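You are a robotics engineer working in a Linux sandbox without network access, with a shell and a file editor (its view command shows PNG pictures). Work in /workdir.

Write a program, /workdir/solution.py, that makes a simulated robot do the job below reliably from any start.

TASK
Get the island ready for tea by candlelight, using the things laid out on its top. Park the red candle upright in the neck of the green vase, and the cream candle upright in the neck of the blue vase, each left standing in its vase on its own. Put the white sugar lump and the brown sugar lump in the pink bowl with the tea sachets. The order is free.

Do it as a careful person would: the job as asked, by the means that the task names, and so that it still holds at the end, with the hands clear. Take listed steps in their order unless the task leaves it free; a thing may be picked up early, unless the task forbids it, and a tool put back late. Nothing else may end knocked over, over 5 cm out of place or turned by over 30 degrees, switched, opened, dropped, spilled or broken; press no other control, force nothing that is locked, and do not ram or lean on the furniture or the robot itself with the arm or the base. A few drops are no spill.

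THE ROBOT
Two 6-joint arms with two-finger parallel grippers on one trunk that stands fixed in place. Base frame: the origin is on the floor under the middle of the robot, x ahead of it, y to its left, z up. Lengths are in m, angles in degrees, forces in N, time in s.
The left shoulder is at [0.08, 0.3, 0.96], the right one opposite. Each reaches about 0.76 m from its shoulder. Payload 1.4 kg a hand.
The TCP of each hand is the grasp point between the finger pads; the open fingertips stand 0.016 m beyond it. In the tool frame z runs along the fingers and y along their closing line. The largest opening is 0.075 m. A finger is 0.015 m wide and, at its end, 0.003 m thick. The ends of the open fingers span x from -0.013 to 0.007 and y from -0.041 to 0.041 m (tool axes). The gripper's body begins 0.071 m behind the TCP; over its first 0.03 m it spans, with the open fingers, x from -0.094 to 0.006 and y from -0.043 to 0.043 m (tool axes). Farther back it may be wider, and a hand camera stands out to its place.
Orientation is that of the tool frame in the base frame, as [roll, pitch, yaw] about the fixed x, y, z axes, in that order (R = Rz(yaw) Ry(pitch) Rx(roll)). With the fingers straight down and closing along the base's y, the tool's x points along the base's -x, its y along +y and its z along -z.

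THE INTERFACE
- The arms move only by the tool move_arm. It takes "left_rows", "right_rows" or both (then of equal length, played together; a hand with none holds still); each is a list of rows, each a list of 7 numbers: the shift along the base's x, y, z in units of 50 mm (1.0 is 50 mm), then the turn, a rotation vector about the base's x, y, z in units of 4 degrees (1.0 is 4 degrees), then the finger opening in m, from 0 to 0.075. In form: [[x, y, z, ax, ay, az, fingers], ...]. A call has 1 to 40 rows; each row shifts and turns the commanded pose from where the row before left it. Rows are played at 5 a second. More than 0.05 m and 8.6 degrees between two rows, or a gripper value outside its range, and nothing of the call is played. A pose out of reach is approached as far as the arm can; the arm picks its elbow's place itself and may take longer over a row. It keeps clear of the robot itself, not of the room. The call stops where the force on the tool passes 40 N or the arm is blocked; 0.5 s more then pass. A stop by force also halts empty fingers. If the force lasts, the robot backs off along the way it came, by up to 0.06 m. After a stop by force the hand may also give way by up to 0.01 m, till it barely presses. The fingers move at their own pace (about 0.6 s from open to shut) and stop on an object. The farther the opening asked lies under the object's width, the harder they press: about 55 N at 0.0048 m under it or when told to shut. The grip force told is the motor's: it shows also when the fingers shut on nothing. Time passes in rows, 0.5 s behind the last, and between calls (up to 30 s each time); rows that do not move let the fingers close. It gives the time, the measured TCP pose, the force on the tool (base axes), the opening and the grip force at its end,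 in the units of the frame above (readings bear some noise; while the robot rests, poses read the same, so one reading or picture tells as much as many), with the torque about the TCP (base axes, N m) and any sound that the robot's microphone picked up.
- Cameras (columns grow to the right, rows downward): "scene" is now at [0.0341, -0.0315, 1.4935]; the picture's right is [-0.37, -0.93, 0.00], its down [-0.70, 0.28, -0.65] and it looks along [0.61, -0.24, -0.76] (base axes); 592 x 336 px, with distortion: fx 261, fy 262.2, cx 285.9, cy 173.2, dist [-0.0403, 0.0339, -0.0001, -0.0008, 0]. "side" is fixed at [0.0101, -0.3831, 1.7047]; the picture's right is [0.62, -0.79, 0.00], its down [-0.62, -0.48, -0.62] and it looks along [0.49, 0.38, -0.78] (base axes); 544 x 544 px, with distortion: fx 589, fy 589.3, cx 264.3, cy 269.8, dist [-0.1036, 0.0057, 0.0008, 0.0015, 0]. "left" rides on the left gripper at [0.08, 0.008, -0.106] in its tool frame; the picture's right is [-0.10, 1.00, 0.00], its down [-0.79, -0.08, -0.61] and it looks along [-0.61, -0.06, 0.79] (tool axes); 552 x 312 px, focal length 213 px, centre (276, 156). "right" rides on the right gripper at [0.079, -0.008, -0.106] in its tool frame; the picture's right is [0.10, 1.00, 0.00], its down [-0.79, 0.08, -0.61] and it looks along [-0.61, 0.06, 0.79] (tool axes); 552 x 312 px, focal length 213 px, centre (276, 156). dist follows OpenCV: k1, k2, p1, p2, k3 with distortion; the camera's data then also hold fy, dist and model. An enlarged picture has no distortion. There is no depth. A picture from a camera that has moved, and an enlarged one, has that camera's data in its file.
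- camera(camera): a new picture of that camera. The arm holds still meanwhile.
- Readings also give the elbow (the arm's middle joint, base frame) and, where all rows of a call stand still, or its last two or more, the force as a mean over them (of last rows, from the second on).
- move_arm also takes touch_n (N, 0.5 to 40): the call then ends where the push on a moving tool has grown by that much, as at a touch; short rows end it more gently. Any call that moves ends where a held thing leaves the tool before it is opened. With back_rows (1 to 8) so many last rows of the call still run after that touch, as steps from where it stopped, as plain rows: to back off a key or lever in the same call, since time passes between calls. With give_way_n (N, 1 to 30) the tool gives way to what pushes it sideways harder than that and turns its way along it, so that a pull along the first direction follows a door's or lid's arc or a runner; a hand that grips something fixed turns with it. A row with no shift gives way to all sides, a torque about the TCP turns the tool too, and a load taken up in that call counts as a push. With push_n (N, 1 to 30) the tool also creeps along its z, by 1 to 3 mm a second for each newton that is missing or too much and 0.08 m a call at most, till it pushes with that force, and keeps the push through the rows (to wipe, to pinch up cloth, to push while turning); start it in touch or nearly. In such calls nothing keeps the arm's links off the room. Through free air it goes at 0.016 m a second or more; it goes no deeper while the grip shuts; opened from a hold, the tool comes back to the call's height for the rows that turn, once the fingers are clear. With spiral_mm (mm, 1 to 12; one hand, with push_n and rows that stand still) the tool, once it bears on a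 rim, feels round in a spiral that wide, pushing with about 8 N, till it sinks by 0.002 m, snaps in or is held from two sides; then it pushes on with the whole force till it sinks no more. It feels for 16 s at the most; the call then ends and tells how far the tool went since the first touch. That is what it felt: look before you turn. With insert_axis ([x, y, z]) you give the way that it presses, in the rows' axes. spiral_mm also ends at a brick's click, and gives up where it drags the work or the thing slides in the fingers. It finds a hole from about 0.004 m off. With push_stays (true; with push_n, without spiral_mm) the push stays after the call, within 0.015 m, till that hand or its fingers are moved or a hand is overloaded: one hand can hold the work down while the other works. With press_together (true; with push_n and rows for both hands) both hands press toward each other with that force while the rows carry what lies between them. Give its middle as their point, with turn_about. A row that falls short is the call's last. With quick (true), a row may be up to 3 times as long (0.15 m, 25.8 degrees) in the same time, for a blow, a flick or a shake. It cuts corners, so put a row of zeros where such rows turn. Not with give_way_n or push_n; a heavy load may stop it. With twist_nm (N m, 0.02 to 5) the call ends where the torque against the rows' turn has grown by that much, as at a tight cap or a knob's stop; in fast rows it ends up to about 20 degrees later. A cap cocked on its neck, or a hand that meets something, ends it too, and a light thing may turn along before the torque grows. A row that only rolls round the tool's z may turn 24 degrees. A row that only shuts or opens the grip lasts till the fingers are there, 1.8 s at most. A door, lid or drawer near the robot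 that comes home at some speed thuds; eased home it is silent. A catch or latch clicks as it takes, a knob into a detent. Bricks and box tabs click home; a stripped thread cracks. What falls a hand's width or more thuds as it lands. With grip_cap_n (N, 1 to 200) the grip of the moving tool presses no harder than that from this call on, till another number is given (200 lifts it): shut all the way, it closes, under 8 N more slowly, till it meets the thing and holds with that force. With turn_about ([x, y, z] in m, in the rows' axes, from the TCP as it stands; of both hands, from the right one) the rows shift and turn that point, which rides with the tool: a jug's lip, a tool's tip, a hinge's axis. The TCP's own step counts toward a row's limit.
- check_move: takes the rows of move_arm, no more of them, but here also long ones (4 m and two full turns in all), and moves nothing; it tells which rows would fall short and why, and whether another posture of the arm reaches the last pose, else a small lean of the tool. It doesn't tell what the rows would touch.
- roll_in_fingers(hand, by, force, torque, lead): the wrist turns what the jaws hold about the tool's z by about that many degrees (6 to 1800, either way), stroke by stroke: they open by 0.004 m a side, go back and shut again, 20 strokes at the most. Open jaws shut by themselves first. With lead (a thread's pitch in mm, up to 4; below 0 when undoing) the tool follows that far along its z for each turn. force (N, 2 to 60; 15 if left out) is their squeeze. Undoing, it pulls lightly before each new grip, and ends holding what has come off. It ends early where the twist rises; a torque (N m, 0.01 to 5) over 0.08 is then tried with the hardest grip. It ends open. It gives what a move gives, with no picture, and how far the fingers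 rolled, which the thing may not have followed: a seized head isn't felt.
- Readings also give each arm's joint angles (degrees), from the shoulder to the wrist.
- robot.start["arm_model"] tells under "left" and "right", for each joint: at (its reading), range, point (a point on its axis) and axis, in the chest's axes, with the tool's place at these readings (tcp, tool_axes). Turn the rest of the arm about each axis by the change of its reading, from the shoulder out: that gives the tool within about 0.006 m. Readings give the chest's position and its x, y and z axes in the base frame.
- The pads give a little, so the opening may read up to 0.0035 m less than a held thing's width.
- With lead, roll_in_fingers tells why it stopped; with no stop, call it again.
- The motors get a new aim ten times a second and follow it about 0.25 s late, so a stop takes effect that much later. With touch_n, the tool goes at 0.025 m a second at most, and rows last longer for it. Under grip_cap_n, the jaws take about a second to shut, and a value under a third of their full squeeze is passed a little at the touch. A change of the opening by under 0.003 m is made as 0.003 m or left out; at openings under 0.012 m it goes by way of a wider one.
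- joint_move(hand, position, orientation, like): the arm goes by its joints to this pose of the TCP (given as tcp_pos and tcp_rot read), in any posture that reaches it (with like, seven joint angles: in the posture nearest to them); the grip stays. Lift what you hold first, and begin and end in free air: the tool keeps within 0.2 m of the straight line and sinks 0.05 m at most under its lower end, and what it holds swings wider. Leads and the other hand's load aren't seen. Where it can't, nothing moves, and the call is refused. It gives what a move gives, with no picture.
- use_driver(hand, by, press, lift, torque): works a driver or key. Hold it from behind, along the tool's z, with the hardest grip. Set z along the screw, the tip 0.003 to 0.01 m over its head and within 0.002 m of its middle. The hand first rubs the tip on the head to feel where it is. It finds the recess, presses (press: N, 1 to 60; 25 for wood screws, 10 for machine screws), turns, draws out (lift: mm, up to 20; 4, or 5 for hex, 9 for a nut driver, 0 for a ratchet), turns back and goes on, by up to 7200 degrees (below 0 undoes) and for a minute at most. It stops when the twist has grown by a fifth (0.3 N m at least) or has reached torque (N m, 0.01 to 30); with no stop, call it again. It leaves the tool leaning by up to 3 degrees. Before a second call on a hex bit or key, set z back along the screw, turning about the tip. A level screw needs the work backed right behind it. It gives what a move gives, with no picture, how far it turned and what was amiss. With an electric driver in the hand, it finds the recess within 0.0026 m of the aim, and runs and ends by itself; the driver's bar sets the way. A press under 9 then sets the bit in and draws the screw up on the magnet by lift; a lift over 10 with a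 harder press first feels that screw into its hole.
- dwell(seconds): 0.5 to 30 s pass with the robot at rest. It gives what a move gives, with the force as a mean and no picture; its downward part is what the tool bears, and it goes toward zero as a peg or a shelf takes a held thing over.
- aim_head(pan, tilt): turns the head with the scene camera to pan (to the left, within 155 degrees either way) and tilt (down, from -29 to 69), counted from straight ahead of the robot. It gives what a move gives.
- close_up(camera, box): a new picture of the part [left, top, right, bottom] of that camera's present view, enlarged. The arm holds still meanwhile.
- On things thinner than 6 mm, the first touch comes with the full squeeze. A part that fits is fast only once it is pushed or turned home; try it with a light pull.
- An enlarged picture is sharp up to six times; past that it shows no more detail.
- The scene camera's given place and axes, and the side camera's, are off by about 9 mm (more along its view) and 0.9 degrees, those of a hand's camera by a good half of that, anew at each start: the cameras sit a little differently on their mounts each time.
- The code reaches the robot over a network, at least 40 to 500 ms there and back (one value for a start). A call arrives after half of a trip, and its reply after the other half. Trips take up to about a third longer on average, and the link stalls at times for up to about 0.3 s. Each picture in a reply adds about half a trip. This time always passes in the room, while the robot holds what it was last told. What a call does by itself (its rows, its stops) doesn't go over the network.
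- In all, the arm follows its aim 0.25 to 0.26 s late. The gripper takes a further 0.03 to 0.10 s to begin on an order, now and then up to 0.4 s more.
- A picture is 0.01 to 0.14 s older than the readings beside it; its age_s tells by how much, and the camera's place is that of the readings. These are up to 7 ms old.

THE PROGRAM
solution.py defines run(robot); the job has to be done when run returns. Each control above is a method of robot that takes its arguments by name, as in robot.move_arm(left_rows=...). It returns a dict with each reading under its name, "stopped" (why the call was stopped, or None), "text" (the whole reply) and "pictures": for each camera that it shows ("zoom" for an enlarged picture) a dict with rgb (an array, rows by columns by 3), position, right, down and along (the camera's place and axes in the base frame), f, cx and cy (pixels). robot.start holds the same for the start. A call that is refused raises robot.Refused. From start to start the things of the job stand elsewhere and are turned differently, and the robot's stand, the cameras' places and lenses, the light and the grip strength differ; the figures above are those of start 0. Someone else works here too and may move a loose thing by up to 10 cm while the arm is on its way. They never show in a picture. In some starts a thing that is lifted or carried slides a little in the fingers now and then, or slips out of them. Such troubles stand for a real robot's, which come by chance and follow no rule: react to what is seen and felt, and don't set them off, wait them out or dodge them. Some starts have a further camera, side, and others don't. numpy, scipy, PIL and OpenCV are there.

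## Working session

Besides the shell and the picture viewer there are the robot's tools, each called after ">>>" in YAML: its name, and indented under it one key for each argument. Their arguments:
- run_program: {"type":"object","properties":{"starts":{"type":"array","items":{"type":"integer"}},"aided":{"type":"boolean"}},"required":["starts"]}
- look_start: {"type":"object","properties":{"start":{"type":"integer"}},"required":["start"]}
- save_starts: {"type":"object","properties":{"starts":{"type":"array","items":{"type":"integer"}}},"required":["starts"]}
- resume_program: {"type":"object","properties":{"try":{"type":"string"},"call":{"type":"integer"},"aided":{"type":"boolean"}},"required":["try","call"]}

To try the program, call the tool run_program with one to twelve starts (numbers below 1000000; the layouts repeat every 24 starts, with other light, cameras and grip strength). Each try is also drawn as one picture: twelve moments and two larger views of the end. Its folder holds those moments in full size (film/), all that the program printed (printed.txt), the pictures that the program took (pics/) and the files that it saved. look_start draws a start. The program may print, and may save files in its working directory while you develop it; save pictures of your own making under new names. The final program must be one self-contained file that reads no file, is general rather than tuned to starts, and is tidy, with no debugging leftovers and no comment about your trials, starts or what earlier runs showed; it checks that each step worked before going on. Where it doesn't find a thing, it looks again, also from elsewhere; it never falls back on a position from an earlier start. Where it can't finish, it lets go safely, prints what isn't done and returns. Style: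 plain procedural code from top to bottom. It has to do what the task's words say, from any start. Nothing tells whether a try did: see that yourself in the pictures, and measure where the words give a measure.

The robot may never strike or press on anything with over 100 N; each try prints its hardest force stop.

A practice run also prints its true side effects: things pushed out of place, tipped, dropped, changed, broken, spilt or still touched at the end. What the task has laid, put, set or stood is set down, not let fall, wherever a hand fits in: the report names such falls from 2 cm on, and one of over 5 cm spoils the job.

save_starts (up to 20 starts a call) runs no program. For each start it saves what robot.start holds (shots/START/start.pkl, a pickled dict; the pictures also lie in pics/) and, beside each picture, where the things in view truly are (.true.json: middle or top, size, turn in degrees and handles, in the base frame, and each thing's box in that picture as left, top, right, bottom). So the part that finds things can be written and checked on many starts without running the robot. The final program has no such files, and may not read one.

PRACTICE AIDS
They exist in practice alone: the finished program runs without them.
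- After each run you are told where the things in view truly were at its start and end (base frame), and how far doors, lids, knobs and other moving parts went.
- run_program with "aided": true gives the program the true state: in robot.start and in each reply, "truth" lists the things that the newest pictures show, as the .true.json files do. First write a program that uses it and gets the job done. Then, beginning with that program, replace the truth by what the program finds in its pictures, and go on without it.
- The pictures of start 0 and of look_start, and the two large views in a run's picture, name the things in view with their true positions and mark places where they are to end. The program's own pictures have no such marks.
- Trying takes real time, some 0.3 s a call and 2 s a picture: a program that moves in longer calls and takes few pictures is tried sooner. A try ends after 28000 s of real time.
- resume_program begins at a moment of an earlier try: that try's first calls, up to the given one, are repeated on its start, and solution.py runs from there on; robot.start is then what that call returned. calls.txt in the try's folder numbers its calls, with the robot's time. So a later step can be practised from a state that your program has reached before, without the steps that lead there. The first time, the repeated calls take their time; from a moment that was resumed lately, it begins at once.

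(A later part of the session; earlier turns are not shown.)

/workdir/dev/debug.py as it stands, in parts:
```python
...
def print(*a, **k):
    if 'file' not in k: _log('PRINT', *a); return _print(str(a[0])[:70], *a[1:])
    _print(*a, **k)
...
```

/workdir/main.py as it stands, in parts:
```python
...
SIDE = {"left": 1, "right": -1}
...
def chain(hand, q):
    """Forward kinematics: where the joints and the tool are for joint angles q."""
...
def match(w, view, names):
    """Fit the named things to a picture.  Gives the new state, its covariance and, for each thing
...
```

```bash
cd /workdir && cut -c1-250 runs/029_start621/log.txt | head -90
```

```text
[c6 t542 cpu1] check_load v2 red candle [66.3  0.  12.3] -> [74.9 -0.  10.8] turn [-0.   3.9  0.1] e[-5.4 13.9  1.1] yaw1 tilt est2.3 true3
[c6 t542 cpu1] >> deliver left red candle
[c6 t542 cpu1]   plan_vase left [-16.4   7.5] 4 0.07
[c6 t542 cpu1] >> stand_in_vase left red candle
[c6 t542 cpu3] route left to [-17.9  38.1  36.4   9.1  -1.5   0.1] clear [33.5 44.3 64.3 54.2 45.8 47.  56.1 30.1 20.5] min 20 cpu 1.7
[c7 t551 cpu3]    move left 29 q [35.5, 31.7, 0.0, 51.0, 34.2, 82.0, -52.6] F [-4.8, 3.3, -5.9] w 0.0194 59.7   
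[c8 t557 cpu3]    move left 28 q [21.3, 41.4, 0.0, 26.6, 13.1, 93.8, 1.0] F [-0.4, 0.1, -0.7] w 0.0194 59.9   
[c9 t557 cpu3] v3 scene f782 blue vase 1.00 e[-8.5 18.4]; green vase 0.95 e[ 1.3 24.9]; pink bowl 1.00 e[-8.1 28.2]; red candle 1.00 e[ 2.4 24.9  2.2] yaw0 tilt est82.6 true98 
[c9 t557 cpu4] route right to [ 14.1  42.2  37.9  38.8 -40.6 -72.8] clear [ 48.8  58.3  85.3 122.6 156.8 175.8 177.  168.  131.7] min 49 cpu 0.0
[c10 t567 cpu4]    move right 40 q [12.1, 42.4, 0.0, 36.9, 42.2, 49.2, -75.0] F [-5.2, -0.8, -1.7] w 0.0446 0.0   
[c11 t567 cpu4] v4 right f213 blue vase 0.88 e[-8.4 18.7]; green vase 0.88 e[ 1.4 25. ]; pink bowl 0.96 e[-8.1 28.3]; red candle 0.72 e[ 0.9 24.1  2.8] yaw-1 tilt est83.2 true97 
[c14 t567 cpu6] check_load v7 red candle [76.  -0.  11.6] -> [76.1  0.2 11.1] turn [ 0.  -0.1  0.1] e[ 0.9 23.8  2.5] yaw2 tilt est83.2 true97
[c14 t567 cpu6]   plan_vase left [-9.9  9.6] 4 0.12
[c15 t567 cpu6] v8 right f295 blue vase 0.89 e[-8.3 18.9]; green vase 0.88 e[ 1.5 25. ]; pink bowl 0.86 e[-8.  28.2]; red candle 0.80 e[ 1.  24.   2.4] yaw2 tilt est83.1 true97 
[c16 t567 cpu6] v9 scene f573 green vase 0.98 e[ 1.5 25. ]; red candle 0.97 e[ 1.1 24.   2.5] yaw2 tilt est83.1 true97 
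[c17 t576 cpu6]    move left 21 q [22.7, 33.7, 0.0, 45.2, -0.2, 102.1, 0.3] F [4.5, -2.0, 2.3] w 0.0194 60.4   
[c17 t576 cpu6]    glide asked [ -1.7  -9.4  22.9 -16.3  -8.3   1. ] miss [0.4 6.1 7.3] dq [ 0.5  0.6 -2.7  2.1 -0.3 -0.4] lead [ 0.5 -3.1  5.2 -4.7  1.3  0.2]
[c18 t577 cpu6]    move left 4 q [23.2, 33.6, 0.0, 45.4, -0.3, 102.3, 0.1] F [6.1, -2.4, 3.7] w 0.0194 59.5   
[c18 t577 cpu6]    glide asked [-0.5 -0.6  2.7 -2.1  0.3  0.4] miss [-1.4  1.4  7.5] dq [ 0.   0.5 -2.5  2.  -0.3 -0.1] lead [ 0.5 -3.   5.  -4.5  1.6  0.3]
[c19 t579 cpu6]    move left 3 q [23.3, 33.6, 0.0, 45.5, -0.3, 102.3, 0.0] F [5.9, -2.2, 3.5] w 0.0194 59.9   
[c19 t579 cpu6]    glide asked [-0.  -0.5  2.5 -2.   0.3  0.1] miss [-1.5  0.9  7.1] dq [-0.   0.4 -2.4  1.8 -0.2 -0.1] lead [ 0.6 -2.9  4.9 -4.3  1.8  0.4]
[c20 t580 cpu6]    move left 3 q [23.2, 33.6, 0.0, 45.5, -0.3, 101.9, -0.1] F [5.9, -3.2, 2.6] w 0.0194 59.9   
[c20 t580 cpu6]    glide asked [ 0.  -0.4  2.4 -1.8  0.2  0.1] miss [-1.7  0.5  7.3] dq [ 0.   0.4 -2.3  1.8  0.1 -0. ] lead [ 0.5 -2.9  4.8 -4.3  1.7  0.4]
[c21 t581 cpu6]    move left 3 q [23.2, 33.6, 0.0, 45.5, -0.3, 101.9, -0.1] F [6.1, -3.2, 2.4] w 0.0194 59.7   
[c21 t581 cpu6]    glide asked [-0.  -0.4  2.3 -1.8 -0.1  0. ] miss [-1.7  0.6  7.3] dq [ 0.   0.4 -2.5  2.   0.1 -0. ] lead [ 0.5 -2.9  5.  -4.5  1.6  0.4]
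[c22 t581 cpu6] v10 right f295 blue vase 0.85 e[-8.4 19.1]; green vase 0.91 e[ 1.6 25.2]; pink bowl 0.92 e[-7.9 28.5]; red candle 0.98 e[ 0.6 26.9  2.2] yaw2 tilt est79.7 true100 
[c23 t581 cpu6] v11 scene f587 green vase 0.96 e[ 1.6 25.2]; red candle 1.00 e[ 0.1 24.5  2.4] yaw3 tilt est79.7 true100 
[c24 t584 cpu6]    move left 7 q [23.2, 32.6, 0.0, 52.5, -3.3, 102.0, 0.4] F [5.9, -2.7, 2.7] w 0.0194 59.6   
[c24 t584 cpu6]    glide asked [ 0.2 -0.9  8.8 -4.7  0.  -0.8] miss [-3.1 -0.3  9.1] dq [-0.2 -0.1 -1.7  1.6 -0.1  0.4] lead [ 0.8 -2.4  4.2 -4.1  1.7  0. ]
[c25 t586 cpu6]    move left 3 q [23.1, 32.6, 0.0, 52.9, -3.5, 102.0, 0.4] F [6.3, -2.9, 3.0] w 0.0194 60.2   
[c25 t586 cpu6]    glide asked [ 0.2  0.1  1.7 -1.6  0.1 -0.4] miss [-2.3  0.5  7.1] dq [-0.1 -0.  -1.6  1.6 -0.2  0.4] lead [ 0.8 -2.4  4.1 -4.1  1.9 -0.4]
[c26 t587 cpu6]    move left 3 q [23.1, 32.5, 0.0, 53.2, -3.8, 102.0, 0.7] F [6.1, -3.3, 2.5] w 0.0194 59.8   
[c26 t587 cpu6]    glide asked [ 0.1  0.   1.6 -1.6  0.2 -0.4] miss [-2.4  0.5  5.8] dq [-0.  -0.2 -1.   1.2 -0.   0. ] lead [ 0.9 -2.1  3.5 -3.7  1.9 -0.4]
[c27 t588 cpu6]    move left 3 q [23.0, 32.5, 0.0, 53.3, -3.9, 101.9, 0.7] F [0.5, -0.5, 0.1] w 0.0194 59.8   
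[c27 t588 cpu6]    glide asked [ 0.   0.2  1.  -1.2  0.  -0. ] miss [-2.   1.   5.6] dq [-0.  -0.2 -1.   1.2 -0.1  0. ] lead [ 0.9 -1.9  3.5 -3.7  2.  -0.4]
[c28 t590 cpu6]    move left 3 q [22.9, 32.5, 0.0, 53.3, -3.8, 101.5, 1.1] F [0.3, -0.8, -1.3] w 0.0194 59.8   
[c28 t590 cpu6]    glide asked [ 0.   0.2  1.  -1.2  0.1 -0. ] miss [-1.7  1.3  5.3] dq [ 0.2 -0.2 -0.9  1.1  0.3 -0.4] lead [ 0.7 -1.7  3.4 -3.6  1.7  0. ]
[c29 t590 cpu6] v12 right f327 blue vase 0.83 e[-8.4 19.3]; green vase 0.87 e[ 1.7 25.3]; pink bowl 0.85 e[-7.9 28.7]; red candle 0.97 e[ 1.7 28.   1.1] yaw3 tilt est83.3 true96 
[c30 t590 cpu6] v13 scene f659 green vase 0.95 e[ 1.7 25.3]; red candle 1.00 e[ 1.1 24.8  0.8] yaw3 tilt est83.3 true96 
[c31 t593 cpu6]    move left 8 q [22.6, 34.4, 0.0, 54.8, -4.1, 101.6, 1.4] F [-5.1, 1.6, -3.2] w 0.0194 59.7   
[c31 t593 cpu6]    glide asked [ 0.4  3.   2.4 -1.5 -0.  -0.3] miss [-5.9  0.9 16.2] dq [-0.1 -1.2 -1.   1.3 -0.   0.1] lead [ 0.9 -0.6  3.5 -3.8  1.7 -0.1]
[c32 t595 cpu6]    move left 6 q [22.5, 35.4, 0.0, 55.2, -4.6, 101.6, 1.7] F [-3.3, 1.4, -1.2] w 0.0194 60.0   
[c32 t595 cpu6]    glide asked [ 0.1  1.2  1.  -1.3  0.  -0.1] miss [-1.1  0.8  3.6] dq [ 0.  -0.2 -0.6  0.8 -0.1 -0.2] lead [ 0.9 -0.4  3.1 -3.2  1.8  0.2]
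[c33 t596 cpu6]    move left 3 q [22.5, 35.7, 0.0, 55.2, -4.6, 101.6, 1.5] F [-5.0, 1.2, -1.1] w 0.0194 60.5   
[c33 t596 cpu6]    glide asked [-0.   0.2  0.6 -0.8  0.1  0.2] miss [ 0.   0.7 -0.1] dq [ 0.   0.1 -0.6  0.9 -0.1 -0. ] lead [ 0.8 -0.6  3.1 -3.4  1.8  0.2]
[c34 t596 cpu7] v14 right f387 blue vase 0.65 e[-8.5 19.4]; green vase 0.88 e[ 1.7 25.4]; pink bowl 0.89 e[-7.9 28.8]; red candle 0.96 e[ 0.6 26.1  3.2] yaw2 tilt est87.4 true92 
[c35 t596 cpu7] v15 scene f761 green vase 0.92 e[ 1.7 25.4] 
[c36 t600 cpu7]    move left 10 q [22.4, 36.1, 0.0, 65.1, -12.3, 101.7, 1.9] F [-0.1, -0.7, 1.8] w 0.0194 60.4   
[c36 t600 cpu7]    glide asked [ 0.1  1.1 10.  -8.5  0.3 -0.5] miss [-2.4  1.9  5. ] dq [ 0.  -0.7  0.   0.7 -0.3 -0. ] lead [ 0.9  0.1  2.5 -3.2  2.1  0.1]
[c37 t601 cpu7]    move left 4 q [22.4, 36.7, 0.0, 65.4, -12.6, 101.2, 1.9] F [-0.6, -1.3, 1.3] w 0.0194 59.9   
[c37 t601 cpu7]    glide asked [-0.   0.7 -0.  -0.7  0.3  0. ] miss [-0.7  0.4 -2.6] dq [ 0.  -0.1  0.2  0.4  0.1 -0. ] lead [ 0.9  0.2  2.3 -2.9  2.   0.2]
[c38 t603 cpu7]    move left 3 q [22.4, 36.8, 0.0, 65.4, -12.6, 101.2, 1.9] F [-1.7, 0.0, 0.2] w 0.0194 60.1   
[c38 t603 cpu7]    glide asked [-0.   0.1 -0.2 -0.4 -0.1  0. ] miss [-0.5  0.9 -4.2] dq [ 0.1 -0.   0.4  0.4  0.   0. ] lead [ 0.8  0.2  1.9 -2.9  2.   0.1]
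[c39 t604 cpu7]    move left 3 q [22.4, 36.8, 0.0, 65.4, -12.5, 101.2, 1.9] F [-5.9, 2.3, -2.6] w 0.0194 59.6   
[c39 t604 cpu7]    glide asked [-0.1  0.  -0.4 -0.4 -0.  -0. ] miss [-0.7  0.8 -4.6] dq [ 0.1 -0.1  0.4  0.4  0.1 -0. ] lead [ 0.7  0.3  1.5 -2.9  1.8  0.1]
[c40 t605 cpu7]    move left 3 q [22.4, 36.9, 0.0, 65.3, -12.5, 101.3, 1.9] F [-5.6, 2.7, -1.7] w 0.0194 60.1   
[c40 t605 cpu7]    glide asked [-0.1  0.1 -0.4 -0.4 -0.1  0. ] miss [-0.4  0.4 -4.1] dq [0.  0.  0.2 0.5 0.1 0. ] lead [ 0.7  0.3  1.3 -3.   1.7  0.1]
[c41 t605 cpu7] v16 right f479 green vase 0.86 e[ 1.7 25.4]; pink bowl 0.81 e[-7.9 28.8]; red candle 1.00 e[ 2.  25.5  3.4] yaw-6 tilt est89.7 true89 
[c42 t605 cpu7] v17 scene f937 green vase 1.00 e[ 1.6 25.5]; pink bowl 0.92 e[-7.9 28.8] 
[c43 t609 cpu7]    move left 9 q [22.5, 37.0, 0.0, 69.8, -17.5, 101.3, 1.9] F [1.8, -1.5, 1.3] w 0.0194 60.4   
[c43 t609 cpu7]    glide asked [-0.1  0.   5.2 -5.6 -0.1 -0.1] miss [0.6 0.  2. ] dq [ 0.   0.1 -0.7  0.7 -0.   0.1] lead [ 0.7  0.1  2.1 -3.2  1.8  0. ]
[c44 t611 cpu7]    move left 5 q [22.5, 37.0, 0.0, 69.8, -17.5, 101.3, 1.9] F [-2.0, -0.3, 0.3] w 0.0745 0.0   
[c45 t614 cpu7]    move left 14 q [23.5, 24.9, 0.0, 84.9, -19.7, 102.0, 2.0] F [4.5, -1.0, 0.7] w 0.0745 0.1   
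[c45 t614 cpu7]    glide asked [ -1.3 -13.5  15.5  -2.1  -1.3  -0.1] miss [ 4.7  0.2 -9.6] dq [ 0.3  1.3 -0.4 -0.1  0.6  0. ] lead [ 0.4 -1.3  2.5 -2.3  1.2  0. ]
[c45 t614 cpu7] >> find red candle
[c45 t614 cpu8] route left to [ 70. -15.  75.  75.   0.   0.] clear [ 44.3  81.5  41.6  99.1 136.1 131.4 104.   69.1  53.5] min 40 cpu 1.4
[c46 t621 cpu8]    move left 22 q [-16.8, 7.3, 0.0, 62.5, 17.2, 104.4, 5.3] F [3.5, 1.5, -0.2] w 0.0745 0.0   
[c47 t626 cpu8]    move left 22 q [-66.4, -14.0, 0.0, 71.3, 74.3, 93.0, 2.0] F [0.3, 0.9, 1.8] w 0.0745 0.1   
[c47 t626 cpu8] route right to [-70. -15.  75.  75.   0.   0.] clear [154.4 164.8 174.2 178.6 168.1 140.5 104.1  72.2  55.1] min 53 cpu 0.0
[c48 t635 cpu8]    move right 40 q [-71.0, -13.9, 0.0, 74.3, 76.9, 89.6, -2.8] F [1.1, -0.8, 2.1] w 0.0446 0.1   
[c49 t635 cpu8] v18 scene f912 green vase 0.90 at [708.6  96.4 909.9]; red candle 0.98 e[ 2.5 25.1  1.4] yaw80 tilt est89.4 true90 
[c49 t635 cpu9] AT GOAL red candle True e[ 2.5 25.1  1.4] yaw80 tilt est89.4 true90
[c49 t635 cpu9] >> fetch
[c50 t635 cpu9] v19 scene f724 blue vase 0.89 at [493.7 294.3 910.1]; green vase 0.91 at [708.7  96.5 909.9]; pink bowl 0.90 e[-7.9 28.8]; red candle 1.00 e[ 2.4 25.1  1.3] yaw83 tilt est89.3 true90 
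[c50 t635 cpu9] scene mount [-0.1 -8.1 -0.   0.5 -1.8 -0.6] +- [1.1 0.9 0.6 0.1 0.1 0.1]
[c50 t635 cpu9] left mount [ 6.1  0.9  9.7 -0.4  0.3  0.8] +- [0.4 0.5 0.4 0.2 0.2 0.1]
[c50 t635 cpu9] left offset [2.6 0.4 0.3 2.9 1.1 1.2] +- [0.2 0.2 0.3 0.3 0.2 0.2]
[c50 t635 cpu9] right mount [ 1.8  1.3  8.2 -0.3  0.5  0.2] +- [0.4 0.5 0.4 0.1 0.2 0.2]
[c50 t635 cpu9] right offset [ 1.9 -0.2 -0.1 -1.9  0.6  2.6] +- [0.2 0.3 0.5 0.4 0.2 0.3]
```

```bash
cd /workdir && cat > dev/leads.py <<'EOF'
import re,glob,sys,numpy as np,importlib.util
from scipy.spatial.transform import Rotation
spec=importlib.util.spec_from_file_location('m','/workdir/main.py'); m=importlib.util.module_from_spec(spec); spec.loader.exec_module(m)
np.set_printoptions(precision=1,suppress=True,linewidth=200)
def vec(s): return np.array([float(x) for x in re.findall(r'-?\d+\.?\d*(?:e-?\d+)?',s)])
def glides(f):
    step=None
    for l in open(f):
        a=re.search(r'>> (.*)',l)
        if a: step=a.group(1)
        a=re.search(r'\[c(\d+) .*move (\w+) \d+ q \[(.*?)\]',l)
        if a: c=int(a.group(1)); hand=a.group(2); j=vec(a.group(3))
        a=re.search(r'glide asked \[(.*?)\] miss \[(.*?)\] dq \[(.*?)\] lead \[(.*?)\]',l)
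        if a:
            s=m.SIDE[hand]
            q=np.radians([-s*j[0],j[1],j[3],j[4],-s*(j[5]-90),0])
            yield dict(c=c,hand=hand,step=step,q=q,j=j,asked=vec(a.group(1)),miss=vec(a.group(2)),dq=vec(a.group(3)),lead=vec(a.group(4)))
def cart(g):
    a=m.chain(g['hand'],g['q']); b=m.chain(g['hand'],g['q']+np.radians(g['lead']))
    rad=(np.linalg.norm(b.wrist-b.root)-np.linalg.norm(a.wrist-a.root))*1000
    return (b.p-a.p)*1000,np.degrees(Rotation.from_matrix(b.R@a.R.T).as_rotvec()),rad
if __name__=='__main__':
    if len(sys.argv)>1:
        for g in glides(f'/workdir/runs/{sys.argv[1]}/log.txt'):
            p,r,rad=cart(g); print(g['c'],g['step'],g['hand'],'elb',g['j'][3],'lead',g['lead'],'P',p,'R',r,f'rad {rad:.1f}','miss',g['miss'])
    else:
        n=0;rows=[]
        for f in sorted(glob.glob('/workdir/runs/0*/log.txt')):
            if not re.match('0(15|16|19|20|25|26|28)_',f.split('/')[-2]): continue
            G=list(glides(f)); n+=1
            sat=[g for g in G if abs(g['lead']).max()>3.2]
            if sat:
                g=max(sat,key=lambda g:abs(g['lead']).max())
                print(f.split('/')[-2],len(sat),'of',len(G),g['c'],g['step'],'elb',g['j'][3],'lead',g['lead'],'miss',g['miss'],'dq',g['dq'])
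        print(n)
EOF
python3 dev/leads.py; python3 dev/leads.py 028_start621 | cut -c1-200 | awk 'NR%2==0'
```

```text
015_start120 1 of 100 1 survey elb 66.4 lead [-0.   1.1 -3.5  2.3 -0.  -0. ] miss [-0.1  0.  -8.5] dq [ 0.  -1.1  3.5 -2.9  0.   0. ]
015_start121 1 of 88 1 survey elb 66.9 lead [-0.   0.8 -3.9  2.3  0.1 -0.1] miss [  0.5   0.6 -11.6] dq [ 0.  -0.8  3.9 -3.2 -0.1  0.1]
015_start123 1 of 86 1 survey elb 66.4 lead [-0.1  1.2 -3.5  3.  -0.   0.1] miss [ 2.2  0.7 -8.5] dq [ 0.1 -1.2  3.5 -3.4  0.  -0.1]
015_start124 1 of 78 1 survey elb 66.2 lead [-0.   1.  -3.5  2.4 -0.  -0.1] miss [ 0.7  0.1 -8.9] dq [ 0.  -1.   3.5 -3.1  0.   0.1]
015_start135 16 of 90 227 pick left cream candle elb 45.1 lead [-0.1  1.3 -6.7  4.2 -0.6 -0.3] miss [ -2.8   5.9 -22.3] dq [ 0.3  0.2  4.2 -1.7  0.2  0.6]
015_start139 34 of 108 224 pick right red candle elb 40.7 lead [ 0.2  1.2 -7.4  4.   0.5  0.3] miss [ -2.5  -3.5 -37.4] dq [-0.2  1.2  4.9 -2.5 -0.3 -0.1]
015_start140 1 of 84 1 survey elb 65.7 lead [-0.1  0.9 -2.8  4.1 -0.1 -0. ] miss [ 8.3  0.5 -7.8] dq [ 0.1 -0.9  2.8 -4.3  0.1  0. ]
015_start141 16 of 82 191 pick right red candle elb 40.3 lead [-0.4  0.8 -6.6  3.3 -0.3 -0.5] miss [ -4.3  -2.6 -36.1] dq [ 0.1  1.4  4.1 -1.7  0.1  0.1]
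015_start142 23 of 94 242 pick left cream candle elb 45.3 lead [ 0.1  0.6 -5.5  3.3 -0.3 -0.2] miss [ -2.5   4.5 -18.4] dq [ 0.3  0.3  3.3 -1.3  0.5  0.6]
015_start143 1 of 85 1 survey elb 66.8 lead [-0.1  1.1 -4.   2.3 -0.1 -0. ] miss [ -0.3   0.5 -10.7] dq [ 0.1 -1.1  4.  -3.2  0.1  0. ]
016_start125 9 of 122 196 set_down right red candle elb 96.1 lead [-2.3  4.6  4.5 -6.7 -1.   1.7] miss [-0.5  0.9 21.5] dq [ 0.2 -2.1 -2.   4.2 -0.1 -0.1]
016_start126 1 of 86 1 survey elb 66.5 lead [ 0.   1.  -3.4  2.4 -0.   0. ] miss [-0.4  0.  -8.7] dq [-0.  -1.   3.4 -2.7  0.  -0. ]
016_start127 1 of 85 1 survey elb 66.6 lead [-0.2  1.2 -3.7  2.3 -0.1 -0.1] miss [-0.2  0.8 -8.8] dq [ 0.2 -1.2  3.7 -3.   0.1  0.1]
016_start128 1 of 100 1 survey elb 66.6 lead [ 0.1  1.1 -3.4  2.2  0.1  0.2] miss [-0.1 -0.3 -8.1] dq [-0.1 -1.1  3.4 -2.8 -0.1 -0.2]
016_start129 1 of 82 1 survey elb 66.6 lead [-0.1  1.  -3.7  2.5 -0.   0. ] miss [  1.    0.3 -10. ] dq [ 0.1 -1.   3.7 -3.3  0.  -0. ]
016_start130 1 of 84 1 survey elb 66.4 lead [-0.   1.1 -3.5  2.2 -0.  -0. ] miss [ 0.   0.3 -8.4] dq [ 0.  -1.1  3.5 -2.9  0.   0. ]
016_start131 1 of 95 1 survey elb 66.3 lead [-0.   1.  -3.3  2.2 -0.  -0. ] miss [ 0.2  0.1 -8.2] dq [ 0.  -1.   3.3 -2.8  0.   0. ]
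016_start136 1 of 99 1 survey elb 66.9 lead [-0.1  1.  -3.8  2.3 -0.  -0. ] miss [  0.    0.7 -10.5] dq [ 0.1 -1.   3.8 -3.2  0.   0. ]
016_start137 1 of 70 1 survey elb 66.2 lead [-0.   1.2 -3.2  3.7 -0.1 -0. ] miss [ 5.3 -0.1 -7.8] dq [ 0.  -1.2  3.2 -4.   0.1  0. ]
016_start143 1 of 88 1 survey elb 66.9 lead [-0.1  1.1 -4.1  2.4 -0.1  0. ] miss [ -0.2   0.1 -11. ] dq [ 0.1 -1.1  4.1 -3.3  0.1 -0. ]
019_start217 1 of 85 1 survey elb 67.7 lead [ 0.1  0.9 -4.7  2.4  0.  -0. ] miss [ -0.3  -0.4 -14.4] dq [-0.1 -0.9  4.7 -3.8 -0.   0. ]
019_start221 1 of 89 1 survey elb 66.6 lead [-0.   0.9 -3.6  2.2 -0.  -0. ] miss [ 0.1  0.1 -9.9] dq [ 0.  -0.9  3.6 -3.   0.   0. ]
019_start228 2 of 91 1 survey elb 66.3 lead [-0.   1.2 -3.4  2.6 -0.1 -0. ] miss [ 0.9 -0.2 -7.4] dq [ 0.  -1.2  3.4 -3.1  0.1  0. ]
019_start231 1 of 87 1 survey elb 66.5 lead [ 0.   1.4 -3.7  2.3 -0.  -0.1] miss [-0.1  0.  -7.7] dq [-0.  -1.4  3.7 -3.1  0.   0.1]
019_start234 1 of 130 1 survey elb 66.5 lead [-0.1  0.8 -3.8  2.3 -0.   0. ] miss [  1.3   0.4 -11.4] dq [ 0.1 -0.8  3.8 -3.4  0.  -0. ]
019_start235 37 of 102 225 pick right red candle elb 40.4 lead [-0.   0.9 -6.1  3.5 -0.1 -0. ] miss [ -2.  -8. -37.] dq [-0.3  1.6  3.6 -0.9  0.6 -0.5]
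019_start236 4 of 84 222 pick left cream candle elb 49.5 lead [-0.   0.4 -4.7  2.9 -0.1 -0.3] miss [ -1.1   3.7 -21. ] dq [ 0.4  1.2  2.2 -1.   0.5  0.7]
019_start237 113 of 156 118 put_in_bowl left brown lump elb 51.3 lead [ 0.   2.7 -9.8  9.  -0.2 -0.3] miss [ -4.8   0.1 -24.1] dq [ 0.  -2.6  9.7 -6.5  0.   0.1]
019_start238 12 of 107 270 pick left cream candle elb 45.1 lead [-0.3  0.5 -5.4  3.6 -0.9 -0.2] miss [  0.2   7.9 -25.4] dq [ 0.7  1.3  2.9 -1.   0.2  0.6]
019_start239 1 of 85 1 survey elb 67.3 lead [-0.   1.  -4.4  2.4  0.  -0. ] miss [ -0.8   0.2 -12.7] dq [ 0.  -1.   4.4 -3.4 -0.   0. ]
020_start312 1 of 79 1 survey elb 66.6 lead [ 0.   1.2 -3.6  2.3 -0.   0. ] miss [-0.1 -0.2 -8.1] dq [-0.  -1.2  3.6 -2.9  0.  -0. ]
020_start315 18 of 97 258 set_down left cream candle elb 49.5 lead [ -0.1   5.7 -15.4  12.1  -0.4  -0.1] miss [ -0.    2.4 -30. ] dq [ 0.2 -3.3 12.8 -9.6  0.1  0.2]
020_start316 1 of 93 1 survey elb 66.7 lead [ 0.1  1.1 -3.9  2.6 -0.  -0.1] miss [ 0.1 -0.5 -9.8] dq [-0.1 -1.1  3.9 -3.2  0.   0.1]
020_start318 1 of 93 1 survey elb 66.3 lead [-0.1  1.  -3.4  2.4 -0.  -0. ] miss [ 0.6  0.6 -8.6] dq [ 0.1 -1.   3.4 -3.   0.   0. ]
020_start319 1 of 94 1 survey elb 66.7 lead [-0.   1.2 -3.9  2.5 -0.  -0. ] miss [ 0.1  0.3 -9.5] dq [ 0.  -1.2  3.9 -3.3  0.   0. ]
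020_start320 1 of 86 1 survey elb 66.6 lead [-0.   1.  -3.6  2.4 -0.   0.1] miss [-0.1  0.  -9.7] dq [ 0.  -1.   3.6 -3.   0.  -0.1]
020_start321 1 of 82 1 survey elb 66.6 lead [-0.1  0.9 -3.7  2.4 -0.1  0. ] miss [  0.7   0.2 -10.4] dq [ 0.1 -0.9  3.7 -3.2  0.1 -0. ]
020_start322 1 of 97 1 survey elb 66.4 lead [ 0.   1.1 -3.4  2.3 -0.  -0.1] miss [ 0.   0.  -7.6] dq [-0.  -1.1  3.4 -2.8  0.   0.1]
020_start323 1 of 84 1 survey elb 66.9 lead [ 0.   1.4 -4.   2.7 -0.  -0.1] miss [-0.3 -0.2 -8.9] dq [-0.  -1.4  4.  -3.3  0.   0.1]
020_start326 1 of 86 1 survey elb 66.7 lead [ 0.   1.3 -3.8  2.6 -0.  -0.1] miss [-1.   0.  -8.2] dq [-0.  -1.3  3.8 -3.   0.   0.1]
020_start330 1 of 92 1 survey elb 66.8 lead [-0.   0.9 -3.7  2.4 -0.   0.1] miss [  0.4   0.2 -10.6] dq [ 0.  -0.9  3.7 -3.1  0.  -0.1]
020_start335 1 of 96 1 survey elb 66.9 lead [-0.   1.  -3.9  2.2 -0.  -0. ] miss [ -0.5  -0.  -10.6] dq [ 0.  -1.   3.9 -3.1  0.   0. ]
025_start493 2 of 88 272 stand_in_vase left cream candle elb 101.6 lead [ 0.2  1.1  1.3  5.4  0.4 -0.2] miss [-1.4  0.8 20.1] dq [ 0.1 -0.7 -0.2 -2.9 -0.1  0.1]
026_start505 1 of 87 1 survey elb 67.2 lead [ 0.   0.9 -4.2  2.1 -0.  -0.1] miss [  0.1  -0.1 -12.2] dq [-0.  -0.9  4.2 -3.4  0.   0.1]
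026_start523 36 of 106 166 pick right brown lump elb 42.1 lead [-0.   2.  -7.5  4.7  0.3  0.1] miss [ -3.3  -8.4 -33.1] dq [-0.5  0.5  5.  -2.2  0.2 -0.5]
026_start525 17 of 76 173 pick right red candle elb 43.1 lead [-0.3  1.6 -5.4  3.2 -0.6 -0.2] miss [ -4.9  -4.3 -18.7] dq [-0.1  0.2  2.9 -0.7 -0.  -0.1]
026_start527 1 of 95 1 survey elb 67.0 lead [-0.1  1.1 -4.   2.1 -0.   0. ] miss [ -0.3   0.4 -10.6] dq [ 0.1 -1.1  4.  -3.2  0.  -0. ]
026_start547 66 of 123 209 put_in_bowl left brown lump elb 46.3 lead [  0.5   4.3 -12.1   9.8   0.6   0.2] miss [ -2.1  -4.3 -23. ] dq [-0.5 -2.8 10.3 -7.3 -0.6 -0.3]
026_start549 20 of 90 202 pick right red candle elb 43.1 lead [-0.8  1.8 -6.2  3.8 -1.1 -0.4] miss [ -5.9  -3.7 -21.7] dq [ 0.1  0.   3.7 -1.3 -0.  -0.1]
028_start621 24 of 88 198 pick right red candle elb 41.9 lead [-0.1  1.2 -7.3  4.2 -0.  -0.4] miss [ -6.9  -3.1 -39.4] dq [ 0.2  1.3  4.8 -1.7  0.1 -0. ]
62
3 survey right elb 67.2 lead [ 0.1  0.9 -4.1  2.3  0.1  0. ] P [ 4.4  0.3 11.3] R [-0.1 -0.9  0.1] rad 8.0 miss [  1.3  -0.3 -12.7]
64 pick left white lump left elb 82.4 lead [-0.1  0.3 -0.2  0.1 -0.4  0. ] P [ 0.5  0.4 -0.9] R [ 0.4  0.  -0.1] rad 0.5 miss [-1.5 -0.4 -2.9]
66 pick left white lump left elb 81.8 lead [-0.1  0.  -0.5  0.  -0.3 -0.2] P [ 2.1 -0.7  1.9] R [ 0.1 -0.6  0.1] rad 1.3 miss [ 0.3  0.4 -0.2]
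69 pick left white lump left elb 84.2 lead [-0.1  0.2  0.4 -0.1 -0.  -0.4] P [-1.8 -0.3 -2.8] R [0.2 0.5 0.3] rad -1.0 miss [0.6 0.1 0. ]
77 put_in_bowl left white lump left elb 47.3 lead [ 0.2  1.4 -0.7 -0.2  0.5 -0. ] P [ 3.1  1.1 -9.9] R [-0.2  0.5 -0.3] rad 0.9 miss [-1.9 -2.1  3.3]
81 put_in_bowl left white lump left elb 47.0 lead [ 0.1  1.5 -1.8  0.4  0.2  0.2] P [ 3.7  1.  -4.6] R [ 0.1  0.1 -0.2] rad 2.3 miss [-0.8  0.7 -2.7]
84 put_in_bowl left white lump left elb 45.6 lead [ 0.  -0.3 -1.2  0.6 -0.  -0.2] P [ 0.1 -0.1 10.8] R [-0.1 -0.9  0.1] rad 1.5 miss [  0.6   0.6 -13.9]
95 pick left brown lump left elb 44.0 lead [ 0.3  0.8  0.2 -0.6  0.4  0.3] P [ 2.4  1.2 -8.4] R [ 0.2  0.5 -0.2] rad -0.2 miss [-0.7  0.2  2.9]
97 pick left brown lump left elb 44.9 lead [ 0.2  1.2 -1.4  0.8  0.2  0.2] P [ 1.8  0.9 -5. ] R [ 0.3  0.6 -0.1] rad 1.7 miss [-0.6  0.2 -4.3]
100 pick left brown lump left elb 43.8 lead [ 0.3  0.7 -0.5  0.2  0.2  0.2] P [ 1.9  2.1 -4.5] R [0.2 0.4 0. ] rad 0.6 miss [-0.1 -0.5  0.8]
107 put_in_bowl left brown lump left elb 40.4 lead [ 0.2  1.  -0.8  0.3  0.1  0.3] P [ 1.7  2.3 -6.3] R [ 0.2  0.5 -0. ] rad 0.8 miss [-1.2  1.4  0.3]
111 put_in_bowl left brown lump left elb 40.3 lead [ 0.3  0.9 -0.6 -0.3  0.4  0.2] P [ 2.5  2.6 -4.8] R [ 0.   0.  -0.1] rad 0.6 miss [-0.6 -0.2 -4.5]
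113 put_in_bowl left brown lump left elb 40.0 lead [ 0.2  0.5 -1.   0.7  0.1 -0.2] P [ 0.5  2.  -0.4] R [-0.2  0.2  0.2] rad 1.0 miss [0.9 0.3 0.1]
125 pick left cream candle left elb 63.5 lead [-0.2  0.  -0.3  0.1 -0.5  0.2] P [ 0.8 -0.3  1.5] R [ 0.3 -0.4 -0.4] rad 0.6 miss [-1.3 -0.7 -5.2]
127 pick left cream candle left elb 63.5 lead [-0.1 -0.9 -0.2 -0.2 -0.5 -0.1] P [ 1.9 -0.5  7.1] R [-0.3 -1.4  0. ] rad 0.4 miss [ 0.  -0.5 -1.2]
130 pick left cream candle left elb 67.4 lead [ 0.1  0.2 -0.8  0.5 -0.4 -0.2] P [1.8 0.8 2.3] R [ 0.2 -0.3  0.3] rad 1.6 miss [-0.4 -0.4  2.6]
132 pick left cream candle left elb 66.7 lead [ 0.2  0.7 -0.3  0.  -0.4  0.1] P [ 2.1  1.8 -3.3] R [0.6 0.1 0.1] rad 0.6 miss [ 0.6 -0.9  2. ]
135 pick left cream candle left elb 68.3 lead [ 0.2  0.4  0.5 -0.5 -0.4  0. ] P [ 1.   2.4 -4.7] R [0.6 0.1 0.2] rad -1.0 miss [ 1.3 -0.8  3. ]
138 pick left cream candle left elb 61.8 lead [ 0.2 -1.  -0.9  0.4 -0.1  0.5] P [ 2.2  1.1 10.4] R [-0.6 -1.3 -0.3] rad 1.6 miss [ -3.6   2.4 -13.8]
153 stand_in_vase left cream candle left elb 83.5 lead [ 0.2 -0.2 -0.9 -0.3  0.4  0. ] P [-1.6  0.4  9.8] R [-0.1 -1.4 -0.2] rad 2.3 miss [-0.2  0.3 -1.4]
159 stand_in_vase left cream candle left elb 108.1 lead [ 0.3 -0.5  0.  -1.3  0.3  0.3] P [-0.5  1.6  8.9] R [ 0.2 -1.8 -0. ] rad 0.0 miss [-0.2  0.2  0.6]
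163 stand_in_vase left cream candle left elb 122.5 lead [ 0.4  0.3 -0.6 -0.6  0.7 -0. ] P [2.5 0.8 5.4] R [-0.1 -0.9 -0.3] rad 2.2 miss [-1.2  0.6  0.9]
168 stand_in_vase left cream candle left elb 129.5 lead [ 0.5 -0.1 -0.4  1.3  0.8  0.1] P [-1.4  1.1 -1.3] R [ 0.1  0.8 -0.3] rad 1.5 miss [3.6 0.  2.5]
181 pick right red candle right elb 42.9 lead [ 0.1  2.6 -5.7  3.5  0.   0. ] P [2.1 2.7 3. ] R [-0.2  0.3  0.1] rad 5.8 miss [ -5.   -3.3 -17. ]
183 pick right red candle right elb 42.1 lead [-0.1  1.6 -4.9  2.9 -0.3  0.1] P [2.9 1.9 9.1] R [ 0.5 -0.1 -0. ] rad 4.9 miss [ -5.   -3.2 -18.9]
186 pick right red candle right elb 43.0 lead [-0.   1.8 -5.6  3.2 -0.  -0. ] P [ 3.7  2.6 10.9] R [ 0.3 -0.5  0. ] rad 5.8 miss [-4.3 -4.5 -6.6]
188 pick right red candle right elb 43.0 lead [-0.1  2.9 -5.3  3.4  0.   0.1] P [ 2.4  0.5 -2.4] R [-0.5  0.9 -0.2] rad 5.5 miss [ -4.5  -3.1 -10.7]
190 pick right red candle right elb 42.5 lead [-0.2  2.7 -4.6  2.8 -0.1 -0.2] P [ 3.1 -0.2 -3.6] R [-0.5  0.7  0. ] rad 4.7 miss [ -4.6  -3.  -10.7]
193 pick right red candle right elb 41.8 lead [-0.   3.2 -3.6  0.8 -0.2 -0.5] P [  5.1   3.8 -11.3] R [-0.3  0.2  0.5] rad 3.7 miss [-4.1 -4.2 -0.9]
195 pick right red candle right elb 42.4 lead [ 0.   3.4 -4.3  1.8 -0.3 -0.5] P [  3.5   3.1 -10.8] R [-0.5  0.7  0.6] rad 4.4 miss [-2.1 -1.8 -1. ]
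198 pick right red candle right elb 41.9 lead [-0.1  1.2 -7.3  4.2 -0.  -0.4] P [ 4.8  1.8 25. ] R [ 0.9 -1.7  0.2] rad 7.0 miss [ -6.9  -3.1 -39.4]
207 set_down right red candle right elb 44.4 lead [-0.2  1.5 -3.6  4.   0.  -0.5] P [-1.2 -4.8 -0.1] R [-1.6  1.1  0.2] rad 4.0 miss [ 1.2  1.6 -9. ]
209 set_down right red candle right elb 44.3 lead [-0.2  0.5 -3.2  3.5 -0.1 -0.5] P [-0.6 -3.8  8.4] R [-0.8  0.4  0.3] rad 3.6 miss [ 1.   1.  -8.3]
212 set_down right red candle right elb 47.6 lead [-0.4  1.6 -3.8  3.5 -0.  -0.5] P [ 2.3 -4.1  1.2] R [-1.2  0.7 -0. ] rad 4.7 miss [-1.7  1.1  1.4]
225 pick left red candle left elb 73.0 lead [ 0.3  0.3 -0.3  0.2 -0.3  0.6] P [ 1.9  2.8 -0.5] R [ 0.4  0.1 -0.3] rad 0.7 miss [-2.4 -1.2 -3.2]
228 pick left red candle left elb 75.6 lead [ 0.4 -0.5  0.1 -0.2 -0.4  0.5] P [2.4 3.5 2.9] R [ 0.1 -0.7 -0.1] rad -0.2 miss [ 1.4 -0.9 -0.7]
232 pick left red candle left elb 67.0 lead [ 0.3 -0.2 -1.3  0.5 -0.3  0.1] P [3.5 1.4 6.7] R [-0.2 -1.   0.2] rad 2.6 miss [-2.1  1.3 -1.3]
246 stand_in_vase left red candle left elb 43.4 lead [-0.  -1.  -1.2 -0.6 -0.1 -0. ] P [-6.9  3.1 23.2] R [-1.1 -2.6  0.1] rad 1.4 miss [ 2.4 -0.  -5.4]
250 stand_in_vase left red candle left elb 50.1 lead [ 0.1 -0.6 -0.3 -0.3  0.2 -0.4] P [-2.9  1.4 10.3] R [-0.8 -1.  -0.1] rad 0.4 miss [-1.2  0.2 10.3]
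254 stand_in_vase left red candle left elb 53.9 lead [ 0.3  0.8 -0.6 -0.4  0.3 -0.2] P [ 4.   1.  -2.2] R [-0.3 -0.1 -0. ] rad 0.9 miss [-5.1  0.7 12. ]
256 stand_in_vase left red candle left elb 53.2 lead [ 0.5  0.3 -0.5 -1.   0.5  0.1] P [3.2 3.5 5. ] R [-0.3 -1.1  0. ] rad 0.8 miss [ 0.3 -1.2 -0.4]
260 stand_in_vase left red candle left elb 63.7 lead [ 0.4  0.5 -0.5  0.1  0.6 -0. ] P [ 2.8  2.1 -1.8] R [ 0.   0.1 -0.2] rad 0.9 miss [0.6 1.1 1. ]
264 stand_in_vase left red candle left elb 68.2 lead [ 0.3  0.1 -0.2 -1.2  0.3 -0.1] P [2.4 1.8 5.5] R [-0.6 -1.2  0. ] rad 0.4 miss [ 0.1  0.7 -3.9]
267 stand_in_vase left red candle left elb 83.1 lead [-0.1 -1.   0.2  0.2 -0.4 -0.2] P [-3.3  1.3  7.9] R [-0.4 -0.5  0.3] rad -0.5 miss [ 3.6  0.6 -2.4]
```

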